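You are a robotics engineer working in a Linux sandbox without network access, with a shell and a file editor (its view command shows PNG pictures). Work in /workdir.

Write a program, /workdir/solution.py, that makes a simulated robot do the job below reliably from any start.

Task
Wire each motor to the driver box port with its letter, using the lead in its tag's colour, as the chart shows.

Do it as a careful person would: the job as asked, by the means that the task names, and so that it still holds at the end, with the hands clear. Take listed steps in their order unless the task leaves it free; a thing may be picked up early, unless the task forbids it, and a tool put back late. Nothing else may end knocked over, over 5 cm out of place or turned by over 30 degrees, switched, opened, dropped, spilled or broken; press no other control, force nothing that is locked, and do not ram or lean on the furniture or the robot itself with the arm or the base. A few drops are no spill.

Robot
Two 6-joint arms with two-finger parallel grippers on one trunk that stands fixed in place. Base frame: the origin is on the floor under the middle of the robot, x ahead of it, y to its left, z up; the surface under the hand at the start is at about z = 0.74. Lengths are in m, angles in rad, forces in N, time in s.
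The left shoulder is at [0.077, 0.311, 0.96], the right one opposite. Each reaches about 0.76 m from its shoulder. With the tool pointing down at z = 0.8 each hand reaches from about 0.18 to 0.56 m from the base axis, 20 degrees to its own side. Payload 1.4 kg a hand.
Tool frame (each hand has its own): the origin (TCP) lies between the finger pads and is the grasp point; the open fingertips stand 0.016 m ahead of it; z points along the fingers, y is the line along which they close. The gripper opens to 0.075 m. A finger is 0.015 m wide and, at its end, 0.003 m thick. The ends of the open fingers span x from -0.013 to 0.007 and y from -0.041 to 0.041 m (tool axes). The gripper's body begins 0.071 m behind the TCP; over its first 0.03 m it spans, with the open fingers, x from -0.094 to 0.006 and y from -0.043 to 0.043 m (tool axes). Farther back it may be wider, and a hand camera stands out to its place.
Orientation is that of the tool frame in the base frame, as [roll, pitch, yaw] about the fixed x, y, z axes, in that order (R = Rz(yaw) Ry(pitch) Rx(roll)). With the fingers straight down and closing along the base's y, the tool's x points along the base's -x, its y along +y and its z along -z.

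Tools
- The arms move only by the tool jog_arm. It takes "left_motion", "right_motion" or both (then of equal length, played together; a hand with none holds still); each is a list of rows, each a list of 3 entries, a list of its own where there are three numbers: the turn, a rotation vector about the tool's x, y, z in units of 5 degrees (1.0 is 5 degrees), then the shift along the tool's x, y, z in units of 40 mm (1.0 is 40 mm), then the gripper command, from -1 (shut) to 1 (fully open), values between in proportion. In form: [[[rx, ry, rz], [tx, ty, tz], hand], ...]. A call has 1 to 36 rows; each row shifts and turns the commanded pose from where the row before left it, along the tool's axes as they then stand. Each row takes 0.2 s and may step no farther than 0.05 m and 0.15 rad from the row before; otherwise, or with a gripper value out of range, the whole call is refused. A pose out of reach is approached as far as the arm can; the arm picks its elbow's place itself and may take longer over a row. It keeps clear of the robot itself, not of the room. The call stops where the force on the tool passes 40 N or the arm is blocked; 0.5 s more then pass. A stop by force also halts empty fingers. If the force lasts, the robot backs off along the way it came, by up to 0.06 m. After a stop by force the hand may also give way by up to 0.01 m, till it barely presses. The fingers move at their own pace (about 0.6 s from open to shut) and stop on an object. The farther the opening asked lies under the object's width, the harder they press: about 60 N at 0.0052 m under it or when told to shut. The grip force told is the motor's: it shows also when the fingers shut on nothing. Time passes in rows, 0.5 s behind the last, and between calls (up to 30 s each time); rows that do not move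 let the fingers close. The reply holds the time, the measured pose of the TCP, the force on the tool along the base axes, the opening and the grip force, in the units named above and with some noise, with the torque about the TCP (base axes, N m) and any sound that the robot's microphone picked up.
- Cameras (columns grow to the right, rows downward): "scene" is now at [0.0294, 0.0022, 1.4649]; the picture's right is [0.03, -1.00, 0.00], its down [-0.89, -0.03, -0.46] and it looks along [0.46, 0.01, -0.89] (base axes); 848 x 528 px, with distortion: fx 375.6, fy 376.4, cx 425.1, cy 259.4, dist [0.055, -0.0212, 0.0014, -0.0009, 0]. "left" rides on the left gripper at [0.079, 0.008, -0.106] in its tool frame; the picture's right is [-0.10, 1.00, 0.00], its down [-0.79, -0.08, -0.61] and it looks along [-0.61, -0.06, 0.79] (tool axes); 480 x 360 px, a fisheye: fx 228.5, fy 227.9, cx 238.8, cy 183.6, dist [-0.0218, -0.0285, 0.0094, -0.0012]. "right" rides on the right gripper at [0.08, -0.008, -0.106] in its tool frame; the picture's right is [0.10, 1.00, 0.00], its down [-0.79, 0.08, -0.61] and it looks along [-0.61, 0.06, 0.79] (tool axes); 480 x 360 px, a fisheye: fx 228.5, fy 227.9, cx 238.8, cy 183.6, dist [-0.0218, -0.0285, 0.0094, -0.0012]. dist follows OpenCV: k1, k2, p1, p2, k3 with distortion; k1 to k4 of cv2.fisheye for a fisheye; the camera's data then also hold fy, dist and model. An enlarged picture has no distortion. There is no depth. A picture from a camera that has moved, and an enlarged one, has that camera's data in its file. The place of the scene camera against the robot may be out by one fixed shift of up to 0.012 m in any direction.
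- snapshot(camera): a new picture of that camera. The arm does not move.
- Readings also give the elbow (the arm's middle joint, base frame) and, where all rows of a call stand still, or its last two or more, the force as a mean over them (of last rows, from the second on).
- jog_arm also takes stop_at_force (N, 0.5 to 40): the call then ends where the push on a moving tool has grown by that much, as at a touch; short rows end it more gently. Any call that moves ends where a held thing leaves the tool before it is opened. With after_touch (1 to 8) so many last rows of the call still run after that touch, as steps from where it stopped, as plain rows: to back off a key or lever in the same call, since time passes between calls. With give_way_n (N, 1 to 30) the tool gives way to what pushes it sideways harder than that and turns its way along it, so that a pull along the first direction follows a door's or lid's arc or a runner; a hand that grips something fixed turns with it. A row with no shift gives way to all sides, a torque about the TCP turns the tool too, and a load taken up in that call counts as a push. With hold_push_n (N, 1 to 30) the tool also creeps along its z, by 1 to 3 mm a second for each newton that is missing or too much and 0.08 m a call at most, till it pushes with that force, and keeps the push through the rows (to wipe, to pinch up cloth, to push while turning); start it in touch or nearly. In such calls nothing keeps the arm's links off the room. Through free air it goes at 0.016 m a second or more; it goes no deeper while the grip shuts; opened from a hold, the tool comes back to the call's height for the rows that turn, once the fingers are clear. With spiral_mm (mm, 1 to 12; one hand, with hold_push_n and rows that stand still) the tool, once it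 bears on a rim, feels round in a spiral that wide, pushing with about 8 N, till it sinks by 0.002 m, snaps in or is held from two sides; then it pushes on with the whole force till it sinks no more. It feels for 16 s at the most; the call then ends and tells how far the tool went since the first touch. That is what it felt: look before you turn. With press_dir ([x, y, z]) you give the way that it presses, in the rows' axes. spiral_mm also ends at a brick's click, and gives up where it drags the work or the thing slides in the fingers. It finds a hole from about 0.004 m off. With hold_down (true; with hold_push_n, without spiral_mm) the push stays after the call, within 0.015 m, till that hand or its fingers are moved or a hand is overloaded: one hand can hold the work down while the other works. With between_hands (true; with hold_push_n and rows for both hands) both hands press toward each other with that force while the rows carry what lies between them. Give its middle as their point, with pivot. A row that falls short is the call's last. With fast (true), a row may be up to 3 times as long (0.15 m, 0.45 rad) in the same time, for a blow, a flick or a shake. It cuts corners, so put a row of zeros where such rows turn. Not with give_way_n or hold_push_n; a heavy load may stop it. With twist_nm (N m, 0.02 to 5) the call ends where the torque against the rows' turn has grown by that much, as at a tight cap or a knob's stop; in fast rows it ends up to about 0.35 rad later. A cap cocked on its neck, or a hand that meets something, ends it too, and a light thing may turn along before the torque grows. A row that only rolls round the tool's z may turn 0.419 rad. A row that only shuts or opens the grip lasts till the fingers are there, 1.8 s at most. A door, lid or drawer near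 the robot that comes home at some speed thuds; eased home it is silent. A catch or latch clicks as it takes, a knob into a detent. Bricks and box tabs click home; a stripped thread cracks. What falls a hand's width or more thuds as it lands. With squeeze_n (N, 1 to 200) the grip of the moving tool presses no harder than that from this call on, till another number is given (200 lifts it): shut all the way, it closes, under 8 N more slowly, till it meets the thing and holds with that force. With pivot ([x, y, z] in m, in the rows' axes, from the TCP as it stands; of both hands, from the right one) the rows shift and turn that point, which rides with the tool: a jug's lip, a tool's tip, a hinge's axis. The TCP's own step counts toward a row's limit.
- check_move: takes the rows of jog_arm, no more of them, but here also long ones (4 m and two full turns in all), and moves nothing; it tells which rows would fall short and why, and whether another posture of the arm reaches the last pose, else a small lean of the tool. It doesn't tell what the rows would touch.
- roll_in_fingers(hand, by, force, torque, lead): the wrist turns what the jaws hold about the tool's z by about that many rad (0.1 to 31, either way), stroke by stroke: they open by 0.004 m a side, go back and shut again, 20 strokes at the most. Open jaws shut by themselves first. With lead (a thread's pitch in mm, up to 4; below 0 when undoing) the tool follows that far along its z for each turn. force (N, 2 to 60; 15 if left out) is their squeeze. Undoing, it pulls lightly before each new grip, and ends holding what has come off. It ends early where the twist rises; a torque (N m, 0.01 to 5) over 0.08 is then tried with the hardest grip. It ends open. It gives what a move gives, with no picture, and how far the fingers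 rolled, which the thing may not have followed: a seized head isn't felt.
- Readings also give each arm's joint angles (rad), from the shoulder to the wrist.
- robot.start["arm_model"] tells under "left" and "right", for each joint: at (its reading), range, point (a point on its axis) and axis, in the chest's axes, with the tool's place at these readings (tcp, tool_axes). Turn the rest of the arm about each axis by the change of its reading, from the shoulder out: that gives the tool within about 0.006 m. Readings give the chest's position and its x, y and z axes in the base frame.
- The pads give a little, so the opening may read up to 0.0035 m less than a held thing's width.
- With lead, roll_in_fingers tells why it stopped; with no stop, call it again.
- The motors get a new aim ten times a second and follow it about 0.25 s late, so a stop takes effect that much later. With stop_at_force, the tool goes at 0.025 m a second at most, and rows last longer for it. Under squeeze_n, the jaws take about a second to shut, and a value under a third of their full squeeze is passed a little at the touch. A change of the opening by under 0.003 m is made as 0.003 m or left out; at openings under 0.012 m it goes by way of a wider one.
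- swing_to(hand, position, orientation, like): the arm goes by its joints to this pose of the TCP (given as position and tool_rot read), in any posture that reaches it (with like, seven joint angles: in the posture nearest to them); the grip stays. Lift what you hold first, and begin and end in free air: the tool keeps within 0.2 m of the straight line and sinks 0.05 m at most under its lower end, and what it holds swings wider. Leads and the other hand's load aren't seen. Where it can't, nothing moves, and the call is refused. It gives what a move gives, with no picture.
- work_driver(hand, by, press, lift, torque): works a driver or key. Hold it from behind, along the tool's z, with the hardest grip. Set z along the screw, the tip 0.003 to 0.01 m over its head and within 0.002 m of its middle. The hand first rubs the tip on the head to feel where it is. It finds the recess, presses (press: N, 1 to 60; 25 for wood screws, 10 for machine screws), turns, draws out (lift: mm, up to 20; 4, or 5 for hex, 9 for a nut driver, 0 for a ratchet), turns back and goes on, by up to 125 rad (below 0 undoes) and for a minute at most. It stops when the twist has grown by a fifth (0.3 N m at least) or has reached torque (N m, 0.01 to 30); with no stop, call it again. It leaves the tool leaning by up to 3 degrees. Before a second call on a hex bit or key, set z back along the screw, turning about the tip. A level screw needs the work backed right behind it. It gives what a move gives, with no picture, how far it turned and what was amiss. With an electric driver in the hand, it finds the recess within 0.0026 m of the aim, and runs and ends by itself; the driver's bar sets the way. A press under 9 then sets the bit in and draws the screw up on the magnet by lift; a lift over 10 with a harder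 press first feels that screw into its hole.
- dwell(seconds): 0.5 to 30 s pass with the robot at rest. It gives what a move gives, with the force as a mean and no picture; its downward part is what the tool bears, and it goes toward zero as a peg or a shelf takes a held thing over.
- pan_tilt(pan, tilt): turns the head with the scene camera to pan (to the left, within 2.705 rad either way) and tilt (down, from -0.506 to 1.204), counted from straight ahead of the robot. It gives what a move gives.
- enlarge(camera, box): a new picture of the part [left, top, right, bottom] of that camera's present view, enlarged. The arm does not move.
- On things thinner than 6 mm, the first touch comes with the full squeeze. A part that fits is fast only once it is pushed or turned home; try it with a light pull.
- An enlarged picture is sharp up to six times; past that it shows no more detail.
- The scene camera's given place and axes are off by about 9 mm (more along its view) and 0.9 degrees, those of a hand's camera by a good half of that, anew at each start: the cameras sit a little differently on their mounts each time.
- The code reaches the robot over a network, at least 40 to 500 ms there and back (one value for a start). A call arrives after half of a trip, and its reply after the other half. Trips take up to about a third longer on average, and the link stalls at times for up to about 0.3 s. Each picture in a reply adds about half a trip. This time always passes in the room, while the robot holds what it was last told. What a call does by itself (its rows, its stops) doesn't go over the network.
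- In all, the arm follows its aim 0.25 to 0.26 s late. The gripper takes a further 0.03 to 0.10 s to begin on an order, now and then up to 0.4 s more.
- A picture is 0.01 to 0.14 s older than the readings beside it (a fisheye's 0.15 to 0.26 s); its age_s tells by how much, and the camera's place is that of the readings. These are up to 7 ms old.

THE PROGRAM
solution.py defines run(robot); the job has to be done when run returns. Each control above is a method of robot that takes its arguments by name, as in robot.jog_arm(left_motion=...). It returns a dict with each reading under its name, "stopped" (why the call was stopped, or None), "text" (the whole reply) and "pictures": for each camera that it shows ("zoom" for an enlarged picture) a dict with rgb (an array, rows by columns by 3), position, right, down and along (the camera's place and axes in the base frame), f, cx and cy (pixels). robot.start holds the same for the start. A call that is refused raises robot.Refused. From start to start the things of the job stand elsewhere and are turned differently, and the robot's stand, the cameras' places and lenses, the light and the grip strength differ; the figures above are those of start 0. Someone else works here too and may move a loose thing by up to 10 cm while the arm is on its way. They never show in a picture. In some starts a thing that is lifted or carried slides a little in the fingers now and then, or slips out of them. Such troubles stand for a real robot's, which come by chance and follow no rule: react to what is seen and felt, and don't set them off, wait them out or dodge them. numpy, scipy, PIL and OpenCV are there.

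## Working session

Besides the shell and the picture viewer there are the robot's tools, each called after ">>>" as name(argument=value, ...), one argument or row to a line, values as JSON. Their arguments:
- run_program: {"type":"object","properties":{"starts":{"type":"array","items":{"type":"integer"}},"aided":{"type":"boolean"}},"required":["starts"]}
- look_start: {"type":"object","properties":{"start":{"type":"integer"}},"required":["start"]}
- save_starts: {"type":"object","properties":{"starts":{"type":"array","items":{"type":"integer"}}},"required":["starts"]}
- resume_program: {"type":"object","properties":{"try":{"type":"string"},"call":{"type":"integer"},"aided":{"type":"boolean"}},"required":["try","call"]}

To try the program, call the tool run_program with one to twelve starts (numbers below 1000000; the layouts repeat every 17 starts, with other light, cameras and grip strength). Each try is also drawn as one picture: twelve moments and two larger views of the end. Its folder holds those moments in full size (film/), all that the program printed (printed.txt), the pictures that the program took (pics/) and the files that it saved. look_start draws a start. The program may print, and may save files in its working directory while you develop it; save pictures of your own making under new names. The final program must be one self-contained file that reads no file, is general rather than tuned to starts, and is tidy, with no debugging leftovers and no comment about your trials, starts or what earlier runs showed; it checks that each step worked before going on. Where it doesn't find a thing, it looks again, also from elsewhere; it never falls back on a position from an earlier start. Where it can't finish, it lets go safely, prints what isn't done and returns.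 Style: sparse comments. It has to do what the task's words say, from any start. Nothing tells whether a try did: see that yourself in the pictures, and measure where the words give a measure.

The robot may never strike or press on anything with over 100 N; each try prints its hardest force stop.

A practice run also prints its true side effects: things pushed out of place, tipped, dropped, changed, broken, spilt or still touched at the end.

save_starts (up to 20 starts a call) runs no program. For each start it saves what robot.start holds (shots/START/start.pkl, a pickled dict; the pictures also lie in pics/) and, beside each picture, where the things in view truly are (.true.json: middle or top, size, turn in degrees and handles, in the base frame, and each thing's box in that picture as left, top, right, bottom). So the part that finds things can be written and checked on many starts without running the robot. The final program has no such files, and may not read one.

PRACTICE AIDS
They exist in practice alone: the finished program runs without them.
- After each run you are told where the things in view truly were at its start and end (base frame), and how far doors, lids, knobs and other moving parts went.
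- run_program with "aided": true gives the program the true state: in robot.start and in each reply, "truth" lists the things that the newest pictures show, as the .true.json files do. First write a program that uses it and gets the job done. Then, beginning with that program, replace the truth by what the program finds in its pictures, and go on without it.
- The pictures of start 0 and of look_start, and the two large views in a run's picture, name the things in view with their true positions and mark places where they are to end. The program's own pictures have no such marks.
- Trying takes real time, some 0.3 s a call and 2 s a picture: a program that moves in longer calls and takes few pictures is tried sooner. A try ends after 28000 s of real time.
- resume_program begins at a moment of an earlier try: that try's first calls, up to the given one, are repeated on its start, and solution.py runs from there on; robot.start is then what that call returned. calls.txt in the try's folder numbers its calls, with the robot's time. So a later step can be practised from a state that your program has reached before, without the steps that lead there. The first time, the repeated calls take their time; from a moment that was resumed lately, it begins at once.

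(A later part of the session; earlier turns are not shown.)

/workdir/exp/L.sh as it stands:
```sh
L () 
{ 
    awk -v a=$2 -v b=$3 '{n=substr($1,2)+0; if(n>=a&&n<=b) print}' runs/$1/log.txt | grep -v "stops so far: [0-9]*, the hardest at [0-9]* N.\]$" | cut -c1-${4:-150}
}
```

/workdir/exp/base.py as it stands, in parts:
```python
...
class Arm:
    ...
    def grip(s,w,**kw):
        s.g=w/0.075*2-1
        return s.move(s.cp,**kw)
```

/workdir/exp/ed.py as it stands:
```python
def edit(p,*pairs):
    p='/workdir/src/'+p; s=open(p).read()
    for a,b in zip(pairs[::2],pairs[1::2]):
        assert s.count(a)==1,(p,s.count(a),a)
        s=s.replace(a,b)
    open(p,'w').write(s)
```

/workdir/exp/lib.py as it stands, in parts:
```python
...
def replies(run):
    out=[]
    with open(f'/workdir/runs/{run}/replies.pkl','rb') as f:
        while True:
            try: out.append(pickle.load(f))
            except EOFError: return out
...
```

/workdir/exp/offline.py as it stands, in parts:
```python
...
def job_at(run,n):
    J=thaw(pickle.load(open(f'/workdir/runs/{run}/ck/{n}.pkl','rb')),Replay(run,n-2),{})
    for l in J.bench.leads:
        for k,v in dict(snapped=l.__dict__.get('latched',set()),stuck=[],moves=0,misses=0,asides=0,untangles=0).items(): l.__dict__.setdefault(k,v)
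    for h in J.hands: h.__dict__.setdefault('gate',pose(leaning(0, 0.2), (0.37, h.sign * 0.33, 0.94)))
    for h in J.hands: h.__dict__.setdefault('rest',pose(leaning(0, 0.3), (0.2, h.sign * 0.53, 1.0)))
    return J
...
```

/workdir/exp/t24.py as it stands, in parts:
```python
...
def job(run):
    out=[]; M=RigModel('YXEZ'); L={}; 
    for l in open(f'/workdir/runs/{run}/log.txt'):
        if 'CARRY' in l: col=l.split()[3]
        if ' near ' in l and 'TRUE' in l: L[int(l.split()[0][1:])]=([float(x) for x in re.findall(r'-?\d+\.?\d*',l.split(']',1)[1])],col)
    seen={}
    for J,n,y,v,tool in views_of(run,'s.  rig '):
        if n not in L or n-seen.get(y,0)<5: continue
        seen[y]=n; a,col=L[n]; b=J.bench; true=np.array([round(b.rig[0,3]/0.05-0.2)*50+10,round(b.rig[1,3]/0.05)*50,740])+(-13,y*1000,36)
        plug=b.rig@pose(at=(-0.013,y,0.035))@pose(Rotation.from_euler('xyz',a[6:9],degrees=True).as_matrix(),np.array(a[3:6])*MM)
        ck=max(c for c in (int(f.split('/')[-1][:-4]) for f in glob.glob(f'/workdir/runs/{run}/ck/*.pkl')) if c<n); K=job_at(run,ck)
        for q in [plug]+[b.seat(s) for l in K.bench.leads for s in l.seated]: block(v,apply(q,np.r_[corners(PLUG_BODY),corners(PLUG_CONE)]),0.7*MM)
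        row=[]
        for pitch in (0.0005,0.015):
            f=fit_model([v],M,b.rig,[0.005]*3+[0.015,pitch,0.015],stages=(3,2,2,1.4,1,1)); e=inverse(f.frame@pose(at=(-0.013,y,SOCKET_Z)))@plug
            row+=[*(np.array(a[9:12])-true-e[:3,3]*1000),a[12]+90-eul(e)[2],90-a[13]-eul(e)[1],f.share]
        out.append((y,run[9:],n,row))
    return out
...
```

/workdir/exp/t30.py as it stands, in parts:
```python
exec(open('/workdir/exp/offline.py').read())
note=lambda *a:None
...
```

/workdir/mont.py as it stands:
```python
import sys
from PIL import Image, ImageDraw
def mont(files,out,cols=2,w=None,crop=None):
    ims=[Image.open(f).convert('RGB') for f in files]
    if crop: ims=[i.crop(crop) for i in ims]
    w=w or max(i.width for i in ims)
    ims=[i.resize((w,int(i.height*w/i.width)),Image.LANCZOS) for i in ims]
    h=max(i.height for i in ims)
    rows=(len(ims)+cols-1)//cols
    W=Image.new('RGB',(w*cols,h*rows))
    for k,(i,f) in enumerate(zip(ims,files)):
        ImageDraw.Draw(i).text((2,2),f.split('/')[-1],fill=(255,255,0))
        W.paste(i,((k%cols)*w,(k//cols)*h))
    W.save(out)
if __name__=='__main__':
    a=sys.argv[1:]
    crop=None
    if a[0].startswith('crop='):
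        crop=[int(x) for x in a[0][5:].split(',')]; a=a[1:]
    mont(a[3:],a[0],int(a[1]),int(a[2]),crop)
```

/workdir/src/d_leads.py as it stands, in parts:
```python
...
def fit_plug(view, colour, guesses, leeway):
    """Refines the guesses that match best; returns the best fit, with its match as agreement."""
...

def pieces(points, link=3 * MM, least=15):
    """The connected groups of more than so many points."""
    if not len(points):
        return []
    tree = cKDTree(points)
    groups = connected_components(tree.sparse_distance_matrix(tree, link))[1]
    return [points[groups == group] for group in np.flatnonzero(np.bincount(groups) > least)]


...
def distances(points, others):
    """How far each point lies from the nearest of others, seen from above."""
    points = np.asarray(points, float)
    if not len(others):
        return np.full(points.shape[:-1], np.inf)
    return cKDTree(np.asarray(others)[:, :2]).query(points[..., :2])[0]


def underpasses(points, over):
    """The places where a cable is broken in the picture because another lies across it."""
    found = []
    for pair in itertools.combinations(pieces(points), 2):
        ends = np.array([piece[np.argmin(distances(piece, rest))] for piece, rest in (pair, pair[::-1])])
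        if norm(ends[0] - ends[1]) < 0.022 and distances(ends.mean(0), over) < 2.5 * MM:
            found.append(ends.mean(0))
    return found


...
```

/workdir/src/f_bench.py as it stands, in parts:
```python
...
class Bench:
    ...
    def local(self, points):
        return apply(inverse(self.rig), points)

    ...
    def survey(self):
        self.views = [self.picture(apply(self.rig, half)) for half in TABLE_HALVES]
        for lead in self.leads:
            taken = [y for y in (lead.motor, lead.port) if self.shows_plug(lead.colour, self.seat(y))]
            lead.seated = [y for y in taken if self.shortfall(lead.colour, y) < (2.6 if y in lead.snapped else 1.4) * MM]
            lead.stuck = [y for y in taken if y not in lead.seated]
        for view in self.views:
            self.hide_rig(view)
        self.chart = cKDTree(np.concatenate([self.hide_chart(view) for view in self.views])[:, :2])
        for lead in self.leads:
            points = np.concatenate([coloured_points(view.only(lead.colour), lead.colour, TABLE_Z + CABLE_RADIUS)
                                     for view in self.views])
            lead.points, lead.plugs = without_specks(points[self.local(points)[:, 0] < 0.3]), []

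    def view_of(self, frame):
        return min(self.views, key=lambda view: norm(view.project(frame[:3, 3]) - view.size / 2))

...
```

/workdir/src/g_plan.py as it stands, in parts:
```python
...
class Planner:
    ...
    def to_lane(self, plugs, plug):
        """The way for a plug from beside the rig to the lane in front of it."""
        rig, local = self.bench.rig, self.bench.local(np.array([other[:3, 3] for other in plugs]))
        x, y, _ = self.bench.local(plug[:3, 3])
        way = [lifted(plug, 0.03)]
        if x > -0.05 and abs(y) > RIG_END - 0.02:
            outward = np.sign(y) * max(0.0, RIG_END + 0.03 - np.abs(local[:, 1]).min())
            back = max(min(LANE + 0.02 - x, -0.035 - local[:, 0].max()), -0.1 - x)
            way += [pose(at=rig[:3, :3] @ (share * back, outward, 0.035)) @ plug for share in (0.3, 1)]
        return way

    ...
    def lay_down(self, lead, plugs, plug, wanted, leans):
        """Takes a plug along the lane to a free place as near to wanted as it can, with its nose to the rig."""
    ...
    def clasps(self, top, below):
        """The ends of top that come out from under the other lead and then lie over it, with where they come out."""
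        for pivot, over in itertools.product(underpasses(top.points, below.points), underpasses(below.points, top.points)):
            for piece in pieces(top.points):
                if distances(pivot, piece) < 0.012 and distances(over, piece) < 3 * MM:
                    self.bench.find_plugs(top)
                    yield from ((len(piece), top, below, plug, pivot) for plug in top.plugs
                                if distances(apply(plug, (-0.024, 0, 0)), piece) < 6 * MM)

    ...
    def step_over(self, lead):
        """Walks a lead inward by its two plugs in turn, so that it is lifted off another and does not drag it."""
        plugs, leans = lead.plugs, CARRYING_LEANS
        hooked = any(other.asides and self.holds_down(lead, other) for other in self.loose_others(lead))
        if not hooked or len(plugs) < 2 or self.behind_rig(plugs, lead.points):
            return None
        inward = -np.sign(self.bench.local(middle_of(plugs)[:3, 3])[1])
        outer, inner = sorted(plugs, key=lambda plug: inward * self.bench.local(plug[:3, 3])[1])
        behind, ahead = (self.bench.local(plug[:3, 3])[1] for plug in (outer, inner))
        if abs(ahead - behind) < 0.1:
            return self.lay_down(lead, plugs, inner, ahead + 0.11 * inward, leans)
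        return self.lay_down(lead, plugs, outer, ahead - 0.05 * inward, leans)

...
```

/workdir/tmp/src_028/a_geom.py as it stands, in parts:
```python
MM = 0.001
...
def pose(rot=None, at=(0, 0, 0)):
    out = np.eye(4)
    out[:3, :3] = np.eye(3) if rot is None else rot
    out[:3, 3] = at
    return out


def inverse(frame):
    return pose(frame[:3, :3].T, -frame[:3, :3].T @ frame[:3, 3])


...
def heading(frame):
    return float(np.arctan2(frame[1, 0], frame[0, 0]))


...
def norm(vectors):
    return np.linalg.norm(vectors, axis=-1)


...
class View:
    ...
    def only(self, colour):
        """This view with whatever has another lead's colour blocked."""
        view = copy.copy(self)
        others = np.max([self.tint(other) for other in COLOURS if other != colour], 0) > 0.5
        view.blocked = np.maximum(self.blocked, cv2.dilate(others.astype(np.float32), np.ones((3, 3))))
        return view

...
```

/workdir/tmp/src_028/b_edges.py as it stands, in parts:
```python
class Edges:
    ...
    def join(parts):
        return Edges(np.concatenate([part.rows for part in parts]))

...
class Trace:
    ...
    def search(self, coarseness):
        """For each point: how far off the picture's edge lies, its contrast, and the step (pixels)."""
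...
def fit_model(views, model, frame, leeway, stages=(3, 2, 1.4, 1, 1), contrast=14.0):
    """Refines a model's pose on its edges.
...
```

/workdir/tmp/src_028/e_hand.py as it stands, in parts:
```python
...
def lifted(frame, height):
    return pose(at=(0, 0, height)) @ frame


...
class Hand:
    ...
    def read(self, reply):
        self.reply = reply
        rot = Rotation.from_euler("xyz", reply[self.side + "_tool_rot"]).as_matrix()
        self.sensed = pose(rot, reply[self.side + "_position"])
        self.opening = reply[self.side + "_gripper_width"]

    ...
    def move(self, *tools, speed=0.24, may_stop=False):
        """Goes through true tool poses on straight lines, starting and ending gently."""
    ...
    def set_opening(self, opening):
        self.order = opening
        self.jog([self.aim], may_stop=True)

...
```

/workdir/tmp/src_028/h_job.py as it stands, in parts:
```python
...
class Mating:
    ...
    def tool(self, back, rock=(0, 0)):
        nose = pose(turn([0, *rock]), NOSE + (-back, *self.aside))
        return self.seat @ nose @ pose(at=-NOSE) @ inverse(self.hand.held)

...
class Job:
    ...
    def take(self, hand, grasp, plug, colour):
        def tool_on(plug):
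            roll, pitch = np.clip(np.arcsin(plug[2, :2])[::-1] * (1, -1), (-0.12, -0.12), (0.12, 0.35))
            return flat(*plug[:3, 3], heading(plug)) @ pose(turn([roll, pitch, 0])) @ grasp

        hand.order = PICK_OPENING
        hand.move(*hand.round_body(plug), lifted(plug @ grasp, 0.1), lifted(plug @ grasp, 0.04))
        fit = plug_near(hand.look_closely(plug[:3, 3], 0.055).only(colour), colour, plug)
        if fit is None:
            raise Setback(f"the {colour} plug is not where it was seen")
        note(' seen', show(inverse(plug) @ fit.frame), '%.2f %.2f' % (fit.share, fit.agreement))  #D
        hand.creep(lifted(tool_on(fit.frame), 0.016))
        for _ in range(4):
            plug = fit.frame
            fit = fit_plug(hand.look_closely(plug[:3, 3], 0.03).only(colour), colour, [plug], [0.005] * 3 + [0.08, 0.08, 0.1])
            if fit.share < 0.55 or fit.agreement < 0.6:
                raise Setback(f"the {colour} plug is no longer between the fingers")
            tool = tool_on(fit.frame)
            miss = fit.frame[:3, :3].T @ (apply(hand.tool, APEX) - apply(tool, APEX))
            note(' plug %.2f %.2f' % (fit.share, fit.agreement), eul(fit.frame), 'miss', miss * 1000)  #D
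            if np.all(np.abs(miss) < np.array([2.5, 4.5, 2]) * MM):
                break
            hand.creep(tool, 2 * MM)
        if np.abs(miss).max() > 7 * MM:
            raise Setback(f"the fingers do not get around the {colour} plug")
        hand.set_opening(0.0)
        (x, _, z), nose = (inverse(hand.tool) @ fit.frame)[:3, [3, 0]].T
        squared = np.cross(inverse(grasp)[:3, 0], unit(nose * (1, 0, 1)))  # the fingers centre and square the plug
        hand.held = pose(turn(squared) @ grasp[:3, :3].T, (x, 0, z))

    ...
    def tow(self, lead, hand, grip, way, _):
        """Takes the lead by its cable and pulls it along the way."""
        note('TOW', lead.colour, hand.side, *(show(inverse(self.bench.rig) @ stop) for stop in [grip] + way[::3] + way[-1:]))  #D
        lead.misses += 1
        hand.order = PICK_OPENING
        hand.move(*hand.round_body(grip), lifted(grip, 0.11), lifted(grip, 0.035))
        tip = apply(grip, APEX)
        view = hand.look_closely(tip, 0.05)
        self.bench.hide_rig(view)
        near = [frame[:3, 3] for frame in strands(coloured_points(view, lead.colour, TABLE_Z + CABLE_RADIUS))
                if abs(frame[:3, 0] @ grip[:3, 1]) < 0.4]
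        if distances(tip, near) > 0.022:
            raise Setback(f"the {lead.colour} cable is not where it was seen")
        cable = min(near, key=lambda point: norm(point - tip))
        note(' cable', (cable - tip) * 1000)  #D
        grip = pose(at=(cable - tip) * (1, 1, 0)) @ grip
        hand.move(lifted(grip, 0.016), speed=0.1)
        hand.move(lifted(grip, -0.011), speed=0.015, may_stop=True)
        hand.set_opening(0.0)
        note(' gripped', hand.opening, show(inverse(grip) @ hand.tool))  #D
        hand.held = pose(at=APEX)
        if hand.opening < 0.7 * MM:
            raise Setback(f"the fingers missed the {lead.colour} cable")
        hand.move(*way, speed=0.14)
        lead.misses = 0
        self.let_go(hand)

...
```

View /workdir/tmp/a.png

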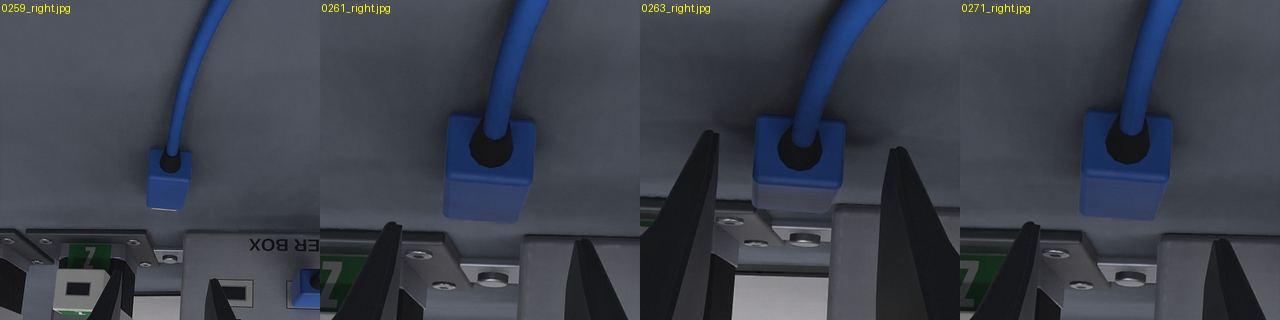

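```bash
cd /workdir; grep -hE "^\[[0-9]+ [0-9]+s\] plug " runs/02[0-9]_*/log.txt | python3 -c "
import sys,re
n=0;side=0
for l in sys.stdin:
    v=[float(x) for x in re.findall(r'-?\d+\.?\d*',l.split('] plug')[1])]
    n+=1; side+=abs(v[3])>45
print(n,side)"; grep -E "^\[[0-9]+ [0-9]+s\] plug [a-z]+ \[[^]]*\] \[ *(8|9)[0-9]\." runs/02[0-9]_*/log.txt | cut -c6-110 | awk -F: '{c[$1]++; if(c[$1]<3)print}'; grep -h SETBACK runs/02[789]_*/log.txt | sed 's/.*SETBACK//; s/red\|blue\|green\|yellow/C/' | sort | uniq -c;  . exp/L.sh; L 029_start23 17 18 130
```

```text
1448 61
020_start1/log.txt:[547 708s] plug green [ -51.1 -449.1    7.2] [90.4 -7.1 27.7] 0.93 0.91
020_start2/log.txt:[418 567s] plug green [   1.7 -427.2    7.7] [90.  -1.3 37.5] 1.00 0.93
020_start2/log.txt:[418 567s] plug green [ -34.1 -379.     8. ] [91.  -1.6 37.6] 1.00 0.92
020_start4/log.txt:[329 453s] plug blue [-85.8 -97.8  12.9] [ 97.3  26.6 -11.8] 0.56 0.76
020_start5/log.txt:[323 406s] plug yellow [-37.1 439.    7.7] [94.5  6.3 55. ] 0.70 0.98
020_start5/log.txt:[356 443s] plug yellow [-37.1 439.    7.8] [94.5  6.4 54.9] 0.71 0.98
023_start1/log.txt:[134 194s] plug red [-17.4  16.3  31.5] [90.5 16.2 11.7] 0.57 0.82
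023_start1/log.txt:[430 625s] plug green [ -51.4 -448.9    7.8] [90.2 -6.4 27.4] 0.91 0.90
023_start16/log.txt:[45 50s] plug red [-74.1  47.9   6.7] [94.5 -5.8 72.4] 0.92 0.99
023_start16/log.txt:[340 383s] plug green [ -77.5 -101.6    7.9] [93.5 -2.5 48. ] 0.91 0.93
023_start6/log.txt:[33 38s] plug red [  -1.4 -269.5    4.9] [ 90.9   6.8 -76.6] 0.54 0.80
023_start6/log.txt:[176 216s] plug blue [ 39.2 258.1   8.4] [91.4  5.2 33.2] 0.69 0.89
027_start10/log.txt:[43 56s] plug green [ -39.4 -379.2    7.8] [90.2 -0.6 36.6] 1.00 0.89
027_start10/log.txt:[122 148s] plug blue [102.7 233.3   1.9] [88.8  7.4 -2.5] 0.61 0.99
027_start11/log.txt:[342 418s] plug yellow [-18.6 448.4   8.1] [ 88.4  -3.1 -39. ] 1.00 0.95
027_start11/log.txt:[342 418s] plug yellow [  0.8 511.4   8.5] [ 89.5  -1.3 -38.8] 1.00 0.94
027_start15/log.txt:[53 86s] plug red [  71.8 -263.9    4.3] [ 88.9   7.5 -19.2] 0.82 0.99
027_start15/log.txt:[134 197s] plug yellow [-84.4 368.8   7.6] [ 87.1   1.1 -46.9] 1.00 0.95
027_start16/log.txt:[315 332s] plug green [ -18.6 -411.8    7. ] [90.9 -2.7 36. ] 0.99 0.90
027_start2/log.txt:[331 393s] plug green [   1.7 -427.2    7.8] [90.  -2.  38.2] 1.00 0.93
027_start2/log.txt:[331 393s] plug green [ -34. -379.    8.] [91.1 -1.6 37.5] 1.00 0.92
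027_start6/log.txt:[338 367s] plug green [-110.5  -46.9    7.6] [ 88.3  -4.1 -87.2] 0.88 0.91
027_start6/log.txt:[483 514s] plug green [-55.7   8.6   8.2] [ 85.9   2.  -50.2] 0.67 0.86
028_start23/log.txt:[362 372s] plug red [-18.9 -88.   -1.1] [ 93.2 -13.5 -26.4] 0.98 0.98
028_start23/log.txt:[564 639s] plug blue [-78.   93.7   8.9] [  87.2   13.5 -107.1] 0.88 0.93
028_start24/log.txt:[299 328s] plug green [ -16.8 -421.8    7.3] [90.1 -7.9 38.1] 0.93 0.90
028_start32/log.txt:[32 46s] plug green [ -40.3 -417.3    8.3] [91.2 -0.  46.3] 0.99 0.94
028_start32/log.txt:[182 243s] plug yellow [-23.7 420.5   8.6] [ 88.5  -1.9 -42.8] 1.00 0.97
028_start33/log.txt:[229 282s] plug yellow [-124.7  415.1    9. ] [ 86.8   5.8 -48.1] 0.90 0.96
028_start33/log.txt:[302 372s] plug green [ -10.9 -402.9    7.3] [90.5 -1.3 36. ] 1.00 0.92
028_start40/log.txt:[611 623s] plug green [-121.7  -84.7    5.9] [92.4  6.5 94.7] 0.88 0.93
028_start40/log.txt:[689 702s] plug green [-26.7 -82.2   7.2] [ 87.   17.  -45.8] 0.66 0.91
029_start15/log.txt:[31 47s] plug green [  37.7 -464.9    7.6] [89.3  5.3 56.7] 0.91 0.88
029_start15/log.txt:[31 47s] plug green [  -1.2 -424.4    7.9] [91.1  3.  54.9] 0.93 0.93
029_start32/log.txt:[32 47s] plug green [ -37.6 -421.2    7.3] [91.4 -1.1 45.2] 0.99 0.95
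029_start32/log.txt:[44 68s] plug green [ -49.2 -537.     7.6] [89.2 -0.2 35.7] 1.00 0.90
029_start49/log.txt:[31 40s] plug green [ -16.2 -483.2    7.9] [89.7 -0.6 39.7] 1.00 0.91
029_start49/log.txt:[31 40s] plug green [ -45.4 -424.     7.3] [91.5 -1.5 45. ] 0.99 0.93
      1  the C plug did not go into its socket
      2  the C plug is held badly
      3  the C plug is no longer between the fingers
     13  the C plug is not in the fingers as it should be
      2  the C plug is not where it was seen
      7  the fingers do not get around the C plug
      2  the fingers missed the C cable
[17 18s] CHECKPOINT 17 
[17 18s] plug red [ 103.2 -317.7    6.4] [-0.7  0.5  4.2] 0.94 0.98
[17 18s] plug red [  99.4 -265.4    6.4] [-0.4  0.6 -0.2] 0.99 0.96
[18 18s] plug green [  45.8 -432.3    6.3] [ -3.4  -0.1 -30.3] 0.90 0.92
[18 18s] plug green [  75.9 -379.5    6.3] [ -2.4   0.9 -29.2] 0.93 0.92
```

```bash
cd /workdir; cat > /tmp/e.py <<'E'
exec(open('exp/ed.py').read())
edit('d_leads.py','link=3 * MM, least=15','link=4.5 * MM, least=15','distances(ends.mean(0), over) < 2.5 * MM','distances(ends.mean(0), over) < 3.5 * MM')
edit('g_plan.py','''            for piece in pieces(top.points):
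                if distances(pivot, piece) < 0.012 and distances(over, piece) < 3 * MM:''','''            for piece in pieces(np.r_[top.points, [over]]):
                if distances(pivot, piece) < 0.012 and distances(over, piece) < MM:''',
'''np.abs(local[:, 1]).min())
''','''np.abs(local[local[:, 0] > -0.05, 1]).min())
''','''        if abs(ahead - behind) < 0.1:
            return self.lay_down(lead, plugs, inner, ahead + 0.11 * inward, leans)
        return self.lay_down(lead, plugs, outer, ahead - 0.05 * inward, leans)''','''        if abs(ahead - behind) < 0.11:
            return self.lay_down(lead, plugs, inner, ahead + 0.13 * inward, leans)
        return self.lay_down(lead, plugs, outer, ahead - 0.07 * inward, leans)''')
edit('h_job.py','if fit.share < 0.55 or fit.agreement < 0.6:','if fit.share < 0.55 or fit.share + fit.agreement < 1.2:',
'''        hand.set_opening(0.0)
        note(' gripped\'''','''        hand.move(lifted(grip, hand.tool[2, 3] - grip[2, 3] - 4 * MM), may_stop=True)
        hand.set_opening(0.0)
        note(' gripped\'''')
E
python3 /tmp/e.py; cat > exp/t32.py <<'E'
exec(open('/workdir/exp/offline.py').read())
note=lambda *a:None
# t32.py run:call : refit of the close plug picture in take()
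run,n=sys.argv[1].split(':'); n=int(n)
R=replies(run); x=[x for x in R if x[0]==n][0]; print([ (t['name'],t['centre'],t['yaw']) for t in x[3]['truth'] if 'plug' in t['name']])
E
grep -h "plug [01]\.[0-9]* [01]\.[0-9]* \[" runs/02[789]_*/log.txt | awk '{print $4,$5}' | python3 -c "
import sys,numpy as np
v=np.loadtxt(sys.stdin); print(len(v),np.percentile(v,[0,1,5,50],axis=0))"; grep -n "class PlugModel" -A32 src/c_models.py; sed -n 1,178p src/b_edges.py | grep -n "def fit_model" -A45
```

```text
787 [[0.6  0.6 ]
 [0.75 0.65]
 [0.89 0.69]
 [1.   0.9 ]]
89:class PlugModel:
90-    def __init__(self, colour, nose=True):
91-        self.colour, self.nose = colour, nose
92-
93-    def __call__(self, eye):
94-        spacing = dict(pitch=1.2 * MM, trim=0.3 * MM)
95-        body = outline_edges(*PLUG_BODY, 1.4 * MM, eye, **spacing)
96-        root, tail = np.array([-13 * MM, 0, 0]), np.array([-21 * MM, 0, 0])
97-        tail_end = np.array([(-40, -3.2, -3.2), (-13.5, 3.2, 3.2)]) * MM
98-        parts = [body.pick(~hidden_by([tail_end], body.points, eye, 0))]
99-        if unit(eye - root) @ FRONT > 0.35:
100-            ring = ring_edges(root, FRONT, 3.95 * MM, 24)
101-            ring = ring.pick(ring.dark @ unit(eye * (0, 1, 1)) > 0)
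102-            ring.dark *= -1
103-            side = unit(np.cross(FRONT, eye))
104-            flanks = Edges.join([line_edges(root + s * side * 3.95 * MM, tail + s * side * 2.9 * MM, -s * side, **spacing)
105-                                 for s in (-1, 1)])
106-            behind = flanks.points + (flanks.points - eye) * ((root[0] - flanks.points[:, :1]) / (flanks.points - eye)[:, :1])
107-            parts += [ring, flanks.pick(np.all(np.abs(behind[:, 1:]) < PLUG_BODY[1, 1:] - MM, 1))]
108-        layers = [(Edges.join(parts), self.colour)]
109-        if self.nose:
110-            nose = outline_edges(*PLUG_NOSE, 0.2 * MM, eye, **spacing)
111-            layers.append((nose.pick(~hidden_by([PLUG_BODY], nose.points, eye, -0.4 * MM)), "white"))
112-        return layers
113-
114-
115-def finger_edges(opening):
116-    parts = []
117-    for side in (-1, 1):
118-        def point(x, out, z):
119-            return np.array([x * MM, side * (opening / 2 + out * MM), z * MM])
120-        parts.append(line_edges(point(6, 2.85, 13), point(6.9, 6.75, -10), (0, -side, 0), pitch=MM))
121-        parts.append(line_edges(point(5.5, 0.3, 14.8), point(5.5, 2, 14.8), (0, 0, -1), pitch=0.15 * MM, trim=0))
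118:def fit_model(views, model, frame, leeway, stages=(3, 2, 1.4, 1, 1), contrast=14.0):
119-    """Refines a model's pose on its edges.
120-
121-    model(eye) lists (edges, layer); leeway is the doubt about frame, along and about its own axes.
122-    """
123-    prior = np.diag(np.asarray(leeway, float) ** -2.0)
124-    first, share, support, normal = frame, 0.0, 0, prior
125-    for coarseness in stages:
126-        parts = model(apply(inverse(frame), views[0].eye))
127-        traces = [Trace(view, frame, edges, layer) for view in views for edges, layer in parts if len(edges.rows)]
128-        traces = [trace for trace in traces if len(trace.points)]
129-        if not traces:
130-            return Fit(frame, 0.0, 0, np.linalg.inv(prior))
131-        offset, strength, step = np.concatenate([trace.search(coarseness) for trace in traces], 1)
132-        jacobian = np.concatenate([trace.jacobian for trace in traces]) / step[:, None]
133-        offset = offset / step
134-        trust = np.clip(strength / contrast - 0.3, 0, 1)
135-        gone = inverse(first) @ frame
136-        gone = np.r_[gone[:3, 3], turn_of(gone[:3, :3])]
137-        change = np.zeros(6)
138-        for width in (8, 5, 3.5, 2.5, 2.5):
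139-            miss = offset - jacobian @ change
140-            weight = trust * np.maximum(1 - (miss / width) ** 2, 0) ** 2
141-            normal = jacobian.T @ (jacobian * weight[:, None]) + prior
142-            change = np.linalg.solve(normal, jacobian.T @ (weight * offset) - prior @ gone)
143-        frame = frame @ pose(turn(change[3:]), change[:3])
144-        agreed = (np.abs(offset - jacobian @ change) < 1.5) & (trust > 0.2)
145-        share, support = float(agreed.mean()), int(agreed.sum())
146-    return Fit(frame, share, support, np.linalg.inv(normal))
147-
148-
149-def turned_about(point, vector):
150-    return pose(at=point) @ pose(turn(vector)) @ pose(at=-np.asarray(point))
151-
152-
153-def slide_model(view, edges, layer, frame, reach):
154-    """Turns the model about the camera to where its edges meet the most contrast; returns votes and pose."""
155-    trace = Trace(view, frame, edges, layer)
156-    if not len(trace.points):
157-        return 0.0, frame
158-    scale, middle = float(np.median(trace.scale)), trace.pixels.mean(0)
159-    stride = max(1.3, 0.6 * MM * scale)
160-    span = np.arange(-round(reach * scale / stride), round(reach * scale / stride) + 1) * stride
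161-    shifts, thin = grid(span, span), slice(None, None, 1 + len(trace.points) // 250)
162-    slope = sample(view.slope(layer, stride), trace.pixels[thin] + shifts[:, None])
163-    votes = np.tanh(-np.einsum("snk,nk->sn", slope, trace.across[thin]) / 15).mean(1)
```

```bash
cd /workdir; N=40 python3 exp/brief.py 028_start40 350 2000 | cut -c1-190; ls runs/028_start40/p | tail -22 | tr '\n' ' '; python3 mont.py tmp/a.png 2 640 runs/028_start40/film/$(ls runs/028_start40/film | tail -2 | head -1) runs/028_start40/film/$(ls runs/028_start40/film | tail -1)
```

```text
028_start40  t(16,-4) 11N:-9/-17 t(11,-5) 11N:-10/-17 t(8,-6) 11N:-10/-16 t(4,-4) 11N:-8/-19 t(2,-2) 11N:-10/-18 t(5,-1) [499:heard: pop] 11N:-8/-19 !!501 the blue plug did not go into its s
#508 516s TOW red r  (-137,-199,136°)>(-112,-242,155°)
#521 535s CARRY red r None (-37,-69,14°)>(-105,79,45°)
#537 555s CARRY red r 0.019 (-64,-119,41°)>(-58,19,0°) t(0,0) 11N:-4/-10 t(0,-3) 11N:-14/-15 t(0,-1) 11N:0S/-2
#611 623s CARRY green r -0.057 (-122,-85,95°)>(-58,-57,0°) t(-2,-10) 11N:-14/-15 !!669 the green plug is not in the fingers as it should be
#676 682s TOW green r  (-89,-114,-163°)>(-114,-217,-150°)
#689 702s CARRY green r -0.057 (-65,-81,50°)>(-58,-57,0°) !!711 the green plug is not in the fingers as it should be
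#718 730s TOW green r  (-88,-124,-178°)>(-114,-227,-167°)
#731 750s TOW green r  (-43,-162,180°)>(-88,-240,161°)
#744 770s CARRY red l 0.22 (-142,0,50°)>(-58,220,0°) !!757 the red plug is held badly
#764 791s CARRY red l 0.22 (-72,214,39°)>(-58,220,0°) t(0,0) 11N:-2S/-3
#794 822s CARRY blue r -0.22 (-107,-20,-39°)>(-58,-220,0°) !!822 the blue plug is not in the fingers as it should be
#829 855s CARRY blue r -0.22 (-106,-18,-36°)>(-58,-220,0°) t(1,0) 11N:-1S/-2
#866 892s CARRY yellow l 0.057 (39,410,23°)>(-58,57,0°) t(1,-2) 11N:-2/-5 15N:1S/0
#906 935s 
0848_right.jpg 0851_right.jpg 0853_right.jpg 0855_right.jpg 0857_right.jpg 0865_scene.jpg 0866_scene.jpg 0869_left.jpg 0871_left.jpg 0873_left.jpg 0876_left.jpg 0878_left.jpg 0879_left.jpg 0882_left.jpg 0885_left.jpg 0887_left.jpg 0889_left.jpg 0891_left.jpg 0893_left.jpg 0895_left.jpg 0905_scene.jpg 0906_scene.jpg 
```

View /workdir/tmp/a.png

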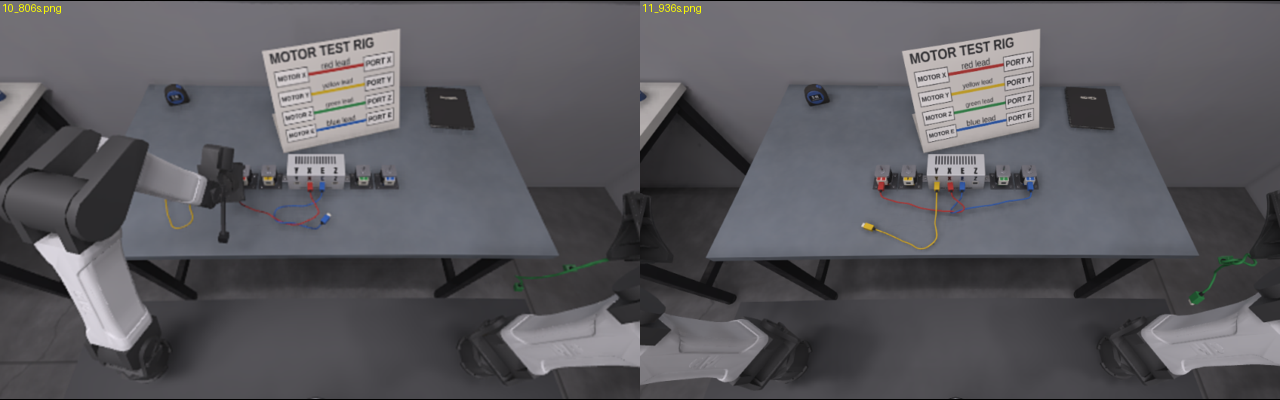

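```bash
cd /workdir; ls runs/028_start40/p | awk -F_ '$1+0>715 && $1+0<810' | tr '\n' ' '; python3 mont.py tmp/a.png 4 320 runs/028_start40/p/0722_right.jpg runs/028_start40/p/0731_scene.jpg runs/028_start40/p/0735_right.jpg runs/028_start40/p/0744_scene.jpg runs/028_start40/p/079[5-9]_right.jpg runs/028_start40/p/080[0-8]_right.jpg
```

```text
0717_scene.jpg 0718_scene.jpg 0722_right.jpg 0730_scene.jpg 0731_scene.jpg 0735_right.jpg 0743_scene.jpg 0744_scene.jpg 0747_left.jpg 0749_left.jpg 0751_left.jpg 0754_left.jpg 0756_left.jpg 0757_left.jpg 0763_scene.jpg 0764_scene.jpg 0767_left.jpg 0769_left.jpg 0771_left.jpg 0774_left.jpg 0776_left.jpg 0777_left.jpg 0780_left.jpg 0783_left.jpg 0785_left.jpg 0793_scene.jpg 0794_scene.jpg 0797_right.jpg 0799_right.jpg 0804_right.jpg 0809_right.jpg 
```

View /workdir/tmp/a.png

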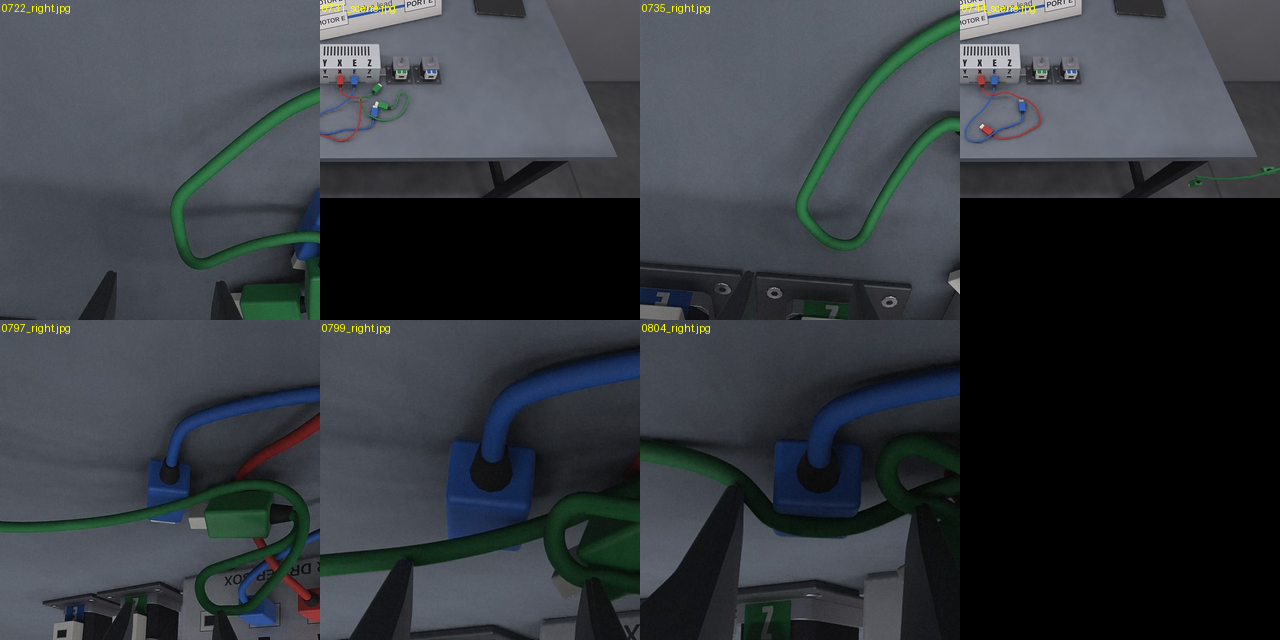

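```bash
cd /workdir; cat > exp/t33.py <<'E'
exec(open('/workdir/exp/offline.py').read())
note=lambda *a:None
rows=[]
for run in sys.argv[1:]:
    n=max(int(f.split('/')[-1][:-4]) for f in glob.glob(f'/workdir/runs/{run}/ck/*.pkl')); J=job_at(run,n); b=J.bench; b.survey()
    T=[t for x in replies(run) if x[0] in(n,n-1) for t in x[3].get('truth') or []]
    for l in b.leads:
        for y in l.seated+l.stuck:
            view=b.view_of(b.seat(y)); rig=fit_model([view],b.model,b.rig,[0.002]*3+[0.005]*3,stages=(1.4,1)).frame
            seat=rig@inverse(b.rig)@b.seat(y)
            fit=fit_plug(view.only(l.colour),l.colour,[seat@pose(at=(-2*MM,0,0))],[0.005,0.003,0.0003,0.02,0.02,0.15]); D=inverse(seat)@fit.frame
            t=min([t for t in T if t['name']==l.colour+' plug'],key=lambda t:norm(np.array(t['centre'])-b.seat(y)[:3,3]))
            rows.append((t['yaw']+90,np.degrees(heading(D)),D[1,3]*1000,D[0,3]*1000))
            if abs(rows[-1][0])>3 or abs(rows[-1][1])>4: print(run,l.colour,y,np.round(rows[-1],1))
r=np.array(rows); print(len(r),'yaw err',np.mean(r[:,1]-r[:,0]),np.std(r[:,1]-r[:,0]),'y',r[:,2].std(),'x',np.percentile(r[:,3],[0,5,50,95,100]))
E
python3 exp/t33.py $(cd runs; ls -d 029_* 028_start2[0-2] 028_start3* 027_start6)
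```

```text
027_start6 blue -0.019 [21.  -0.   5.3 -6.7]
028_start20 red 0.019 [-2.   4.7  1.9 -6. ]
028_start20 green -0.14200000000000002 [ 0.  -5.3 -0.9 -4. ]
028_start20 green -0.057 [ 0.   5.6  0.8 -5.1]
028_start21 green -0.14200000000000002 [ 2.  -4.8 -1.3 -4.4]
028_start22 red 0.019 [-5.   2.8  3.  -6.8]
028_start22 green -0.14200000000000002 [ 0.  -7.1 -0.5 -5.3]
028_start22 blue -0.22 [ 0.  -4.3 -0.8 -4.3]
028_start30 green -0.14200000000000002 [ 0.  -4.5 -0.5 -5.2]
028_start30 blue -0.22 [ 0.  -4.  -0.4 -4.1]
028_start32 blue -0.22 [ 0.  -5.9 -1.  -4.2]
028_start33 green -0.14200000000000002 [ 0.  -5.8 -0.3 -4.2]
029_start15 red 0.019 [-1.   5.4  1.5 -6.5]
029_start15 green -0.14200000000000002 [-1.  -7.2 -0.  -5.2]
029_start15 blue -0.019 [ 6.   1.8 -1.4 -6.7]
029_start23 yellow 0.057 [ 0.   4.7  0.8 -7.6]
029_start23 green -0.14200000000000002 [-1.  -5.2  0.  -5.3]
029_start23 blue -0.22 [-1.  -5.7 -0.2 -4.4]
029_start23 blue -0.019 [ 1.   5.3  0.4 -6.8]
029_start32 green -0.057 [-1.   4.1  1.5 -6.3]
029_start32 blue -0.22 [-1.  -4.8 -0.4 -4.2]
029_start40 green -0.14200000000000002 [-1.  -4.  -0.2 -5.4]
029_start40 green -0.057 [ 0.   4.5  0.7 -6.4]
029_start40 blue -0.019 [ 4.   2.  -0.9 -6.8]
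029_start49 blue -0.22 [ 0.  -4.4 -0.8 -4.2]
029_start6 yellow 0.057 [ 0.   4.9  0.9 -7.5]
029_start6 green -0.14200000000000002 [ 2.  -4.6 -1.  -5.2]
102 yaw err -0.2977519259704204 3.8212746201072494 y 1.8824398483817468 x [-8.8164 -8.6804 -6.7878 -4.1935 -3.1899]
```

```bash
cd /workdir; sed -i 's/b=J.bench; b.survey()/b=J.bench; b.views=[b.picture(apply(b.rig,h)) for h in TABLE_HALVES]/' exp/t33.py; python3 exp/t33.py $(cd runs; ls -d 029_* 028_start2[0-2] 028_start3* 027_start6)
```

```text
027_start6 blue -0.019 [ 21.  -13.3  -1.9  -2.4]
028_start21 green -0.14200000000000002 [ 2.  -4.8 -0.9  0.1]
028_start22 red 0.22 [1.  5.5 0.7 1. ]
028_start22 red 0.019 [-5.  -3.7  1.8 -0.1]
028_start30 red 0.22 [ 1.   5.7  0.2 -0. ]
028_start32 red 0.22 [ 1.   8.6  1.7 -0. ]
029_start15 blue -0.019 [ 6.   4.2 -1.8 -0.9]
029_start23 blue -0.22 [-1.  -6.4 -0.1 -0.5]
029_start40 yellow 0.14200000000000002 [0.  4.2 0.9 0.2]
029_start40 blue -0.019 [ 4.   3.8 -1.2 -0.3]
029_start49 red 0.22 [ 0.   5.5  0.7 -0.1]
029_start6 red 0.22 [0.  5.2 0.4 0.4]
102 yaw err -0.017320872906142575 4.050335260979986 y 0.5915462505796826 x [-2.38   -0.7111 -0.1259  0.4206  0.9635]
```

```bash
cd /workdir; cat > /tmp/e.py <<'E'
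exec(open('exp/ed.py').read())
edit('f_bench.py','(2.6 if y in lead.snapped else 1.4)','(2.0 if y in lead.snapped else 1.4)')
E
python3 /tmp/e.py; cat > final.sh <<'E'
#!/bin/bash
# final.sh [out]: src without the debug lines, as one file
cd /workdir
python3 - "${1:-solution.py}" <<'PY'
import sys,glob
parts=[''.join(l for l in open(f) if not l.rstrip().endswith('#D')).strip('\n') for f in sorted(glob.glob('src/*.py'))]
open(sys.argv[1],'w').write('\n\n\n'.join(parts)+'\n')
PY
python3 -m py_compile "${1:-solution.py}"
E
chmod +x final.sh; ./final.sh tmp/final.py; wc tmp/final.py; python3 -m pyflakes tmp/final.py 2>&1 | head; awk 'length>120' tmp/final.py | wc -l; python3 - <<'E'
import ast,re,collections
s=open('/workdir/tmp/final.py').read(); t=ast.parse(s)
names=collections.Counter(re.findall(r'[A-Za-z_]\w*',s))
print([n for n,c in names.items() if c==1 and re.search(r'(def |class |import |^|self\.)'+n+r'\b\s*[=(:\n]',s,re.M)])
E
cat src/a_geom.py | sed -n 1,128p; sed -n 150,170p src/a_geom.py
```

```text
 1727 10403 86229 tmp/final.py
python3.13: No module named pyflakes
24
['kept']
MM = 0.001
UP = np.array([0.0, 0.0, 1.0])
GREY = 120.0
COLOURS = ("red", "yellow", "green", "blue")


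def pose(rot=None, at=(0, 0, 0)):
    out = np.eye(4)
    out[:3, :3] = np.eye(3) if rot is None else rot
    out[:3, 3] = at
    return out


def inverse(frame):
    return pose(frame[:3, :3].T, -frame[:3, :3].T @ frame[:3, 3])


def apply(frame, points):
    return np.asarray(points, float) @ frame[:3, :3].T + frame[:3, 3]


def turn(vector):
    return Rotation.from_rotvec(vector).as_matrix()


def turn_of(rot):
    return Rotation.from_matrix(rot).as_rotvec()


def flat(x, y, z, yaw):
    return pose(turn([0, 0, yaw]), (x, y, z))


def heading(frame):
    return float(np.arctan2(frame[1, 0], frame[0, 0]))


def wrap(angle):
    return (angle + np.pi) % (2 * np.pi) - np.pi


def norm(vectors):
    return np.linalg.norm(vectors, axis=-1)


def unit(vectors):
    vectors = np.asarray(vectors, float)
    return vectors / np.maximum(norm(vectors), 1e-12)[..., None]


def grid(*axes):
    return np.stack(np.meshgrid(*axes, indexing="ij"), -1).reshape(-1, len(axes))


def camera_pose(picture):
    axes = np.array([picture["right"], picture["down"], picture["along"]], float).T
    return pose(Rotation.from_matrix(axes).as_matrix(), picture["position"])


def balanced(rgb):
    """Scales the channels so that the room's greys come out neutral and the table near GREY."""
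    pixels = rgb[::4, ::4].reshape(-1, 3)
    pixels = pixels[pixels.mean(1) > 0.55 * np.percentile(pixels.mean(1), 80)] + 1
    cast = np.median(pixels / pixels.mean(1, keepdims=True), 0)
    return rgb * (GREY / np.clip(np.median(pixels.mean(1)), 70, 160) / cast).astype(np.float32)


class View:
    """A picture together with its camera's pose in some frame."""

    def __init__(self, picture, camera=None):
        self.rgb = balanced(np.asarray(picture["rgb"], np.float32))
        self.camera = camera_pose(picture) if camera is None else camera
        self.focal = np.array([picture["f"], picture.get("fy", picture["f"])], float)
        self.centre = np.array([picture["cx"], picture["cy"]], float) - PIXEL_ORIGIN
        self.model = picture.get("model")
        self.dist = np.array(picture.get("dist", np.zeros(5)), float)
        self.size = np.array(self.rgb.shape[1::-1])
        self.blocked = np.zeros(self.rgb.shape[:2], np.float32)
        self.layers = {}

    @property
    def eye(self):
        return self.camera[:3, 3]

    def project(self, points):
        local = (np.asarray(points, float) - self.eye) @ self.camera[:3, :3]
        k = self.dist
        if self.model == "fisheye":
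            radius = np.maximum(norm(local[..., :2]), 1e-9)
            angle = np.minimum(np.arctan2(radius, local[..., 2]), 1.7)
            a2 = angle * angle
            bent = angle * (1 + a2 * (k[0] + a2 * (k[1] + a2 * (k[2] + a2 * k[3]))))
            return local[..., :2] * (bent / radius)[..., None] * self.focal + self.centre
        xy = local[..., :2] / np.maximum(local[..., 2:], 1e-4)
        if self.model == "radial":
            x, y = xy[..., 0], xy[..., 1]
            r2 = np.minimum(x * x + y * y, 3.0)
            gain = 1 + r2 * (k[0] + r2 * (k[1] + r2 * k[4]))
            xy = np.stack([x * gain + 2 * k[2] * x * y + k[3] * (r2 + 2 * x * x),
                           y * gain + 2 * k[3] * x * y + k[2] * (r2 + 2 * y * y)], -1)
        return xy * self.focal + self.centre

    def rays(self, pixels):
        xy = ((np.asarray(pixels, float) - self.centre) / self.focal).reshape(-1, 1, 2)
        if self.model == "fisheye":
            xy = cv2.fisheye.undistortPoints(xy, np.eye(3), self.dist)
        elif self.model == "radial":
            xy = cv2.undistortPoints(xy, np.eye(3), self.dist)
        return unit(np.c_[xy[:, 0], np.ones(len(xy))] @ self.camera[:3, :3].T)

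    def sees(self, pixels, margin=3):
        inside = np.all((pixels >= margin) & (pixels <= self.size - 1 - margin), -1)
        if self.model == "fisheye":
            inside &= norm((pixels - self.centre) / self.focal) < 0.98
        return inside & (sample(self.blocked, pixels) < 0.01)

    def layer(self, name):
        """'white' is high on pale things only; a colour's name gives that colour's strength."""
        if name not in self.layers:
            if name == "grey":
                self.layers[name] = self.rgb.mean(2)
            elif name == "white":
                self.layers[name] = cv2.GaussianBlur(self.rgb, (0, 0), 0.5).min(2)
            else:
                self.layers[name] = colour_strength(self.rgb, name)
        return self.layers[name]

def sample(image, pixels):
    pixels = np.clip(np.asarray(pixels, np.float32), -1e4, 1e4)
    listed = pixels.reshape(-1, 2)
    count = len(listed)
    padded = np.pad(listed, ((0, 512 - count % 512), (0, 0))).reshape(-1, 512, 2)
    values = cv2.remap(image, padded, None, cv2.INTER_LINEAR, borderMode=cv2.BORDER_REPLICATE)
    return values.reshape((-1,) + image.shape[2:])[:count].reshape(pixels.shape[:-1] + image.shape[2:])


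def colour_strength(rgb, colour):
    red, green, blue = np.moveaxis(rgb, -1, 0)
    if colour == "red":
        return red - np.maximum(green, blue) - np.maximum(green - blue, 0)
    if colour == "yellow":
        return np.minimum(red, 1.2 * green) - blue
    if colour == "green":
        return green - np.maximum(red, blue)
    return blue - 0.5 * (red + green)
```

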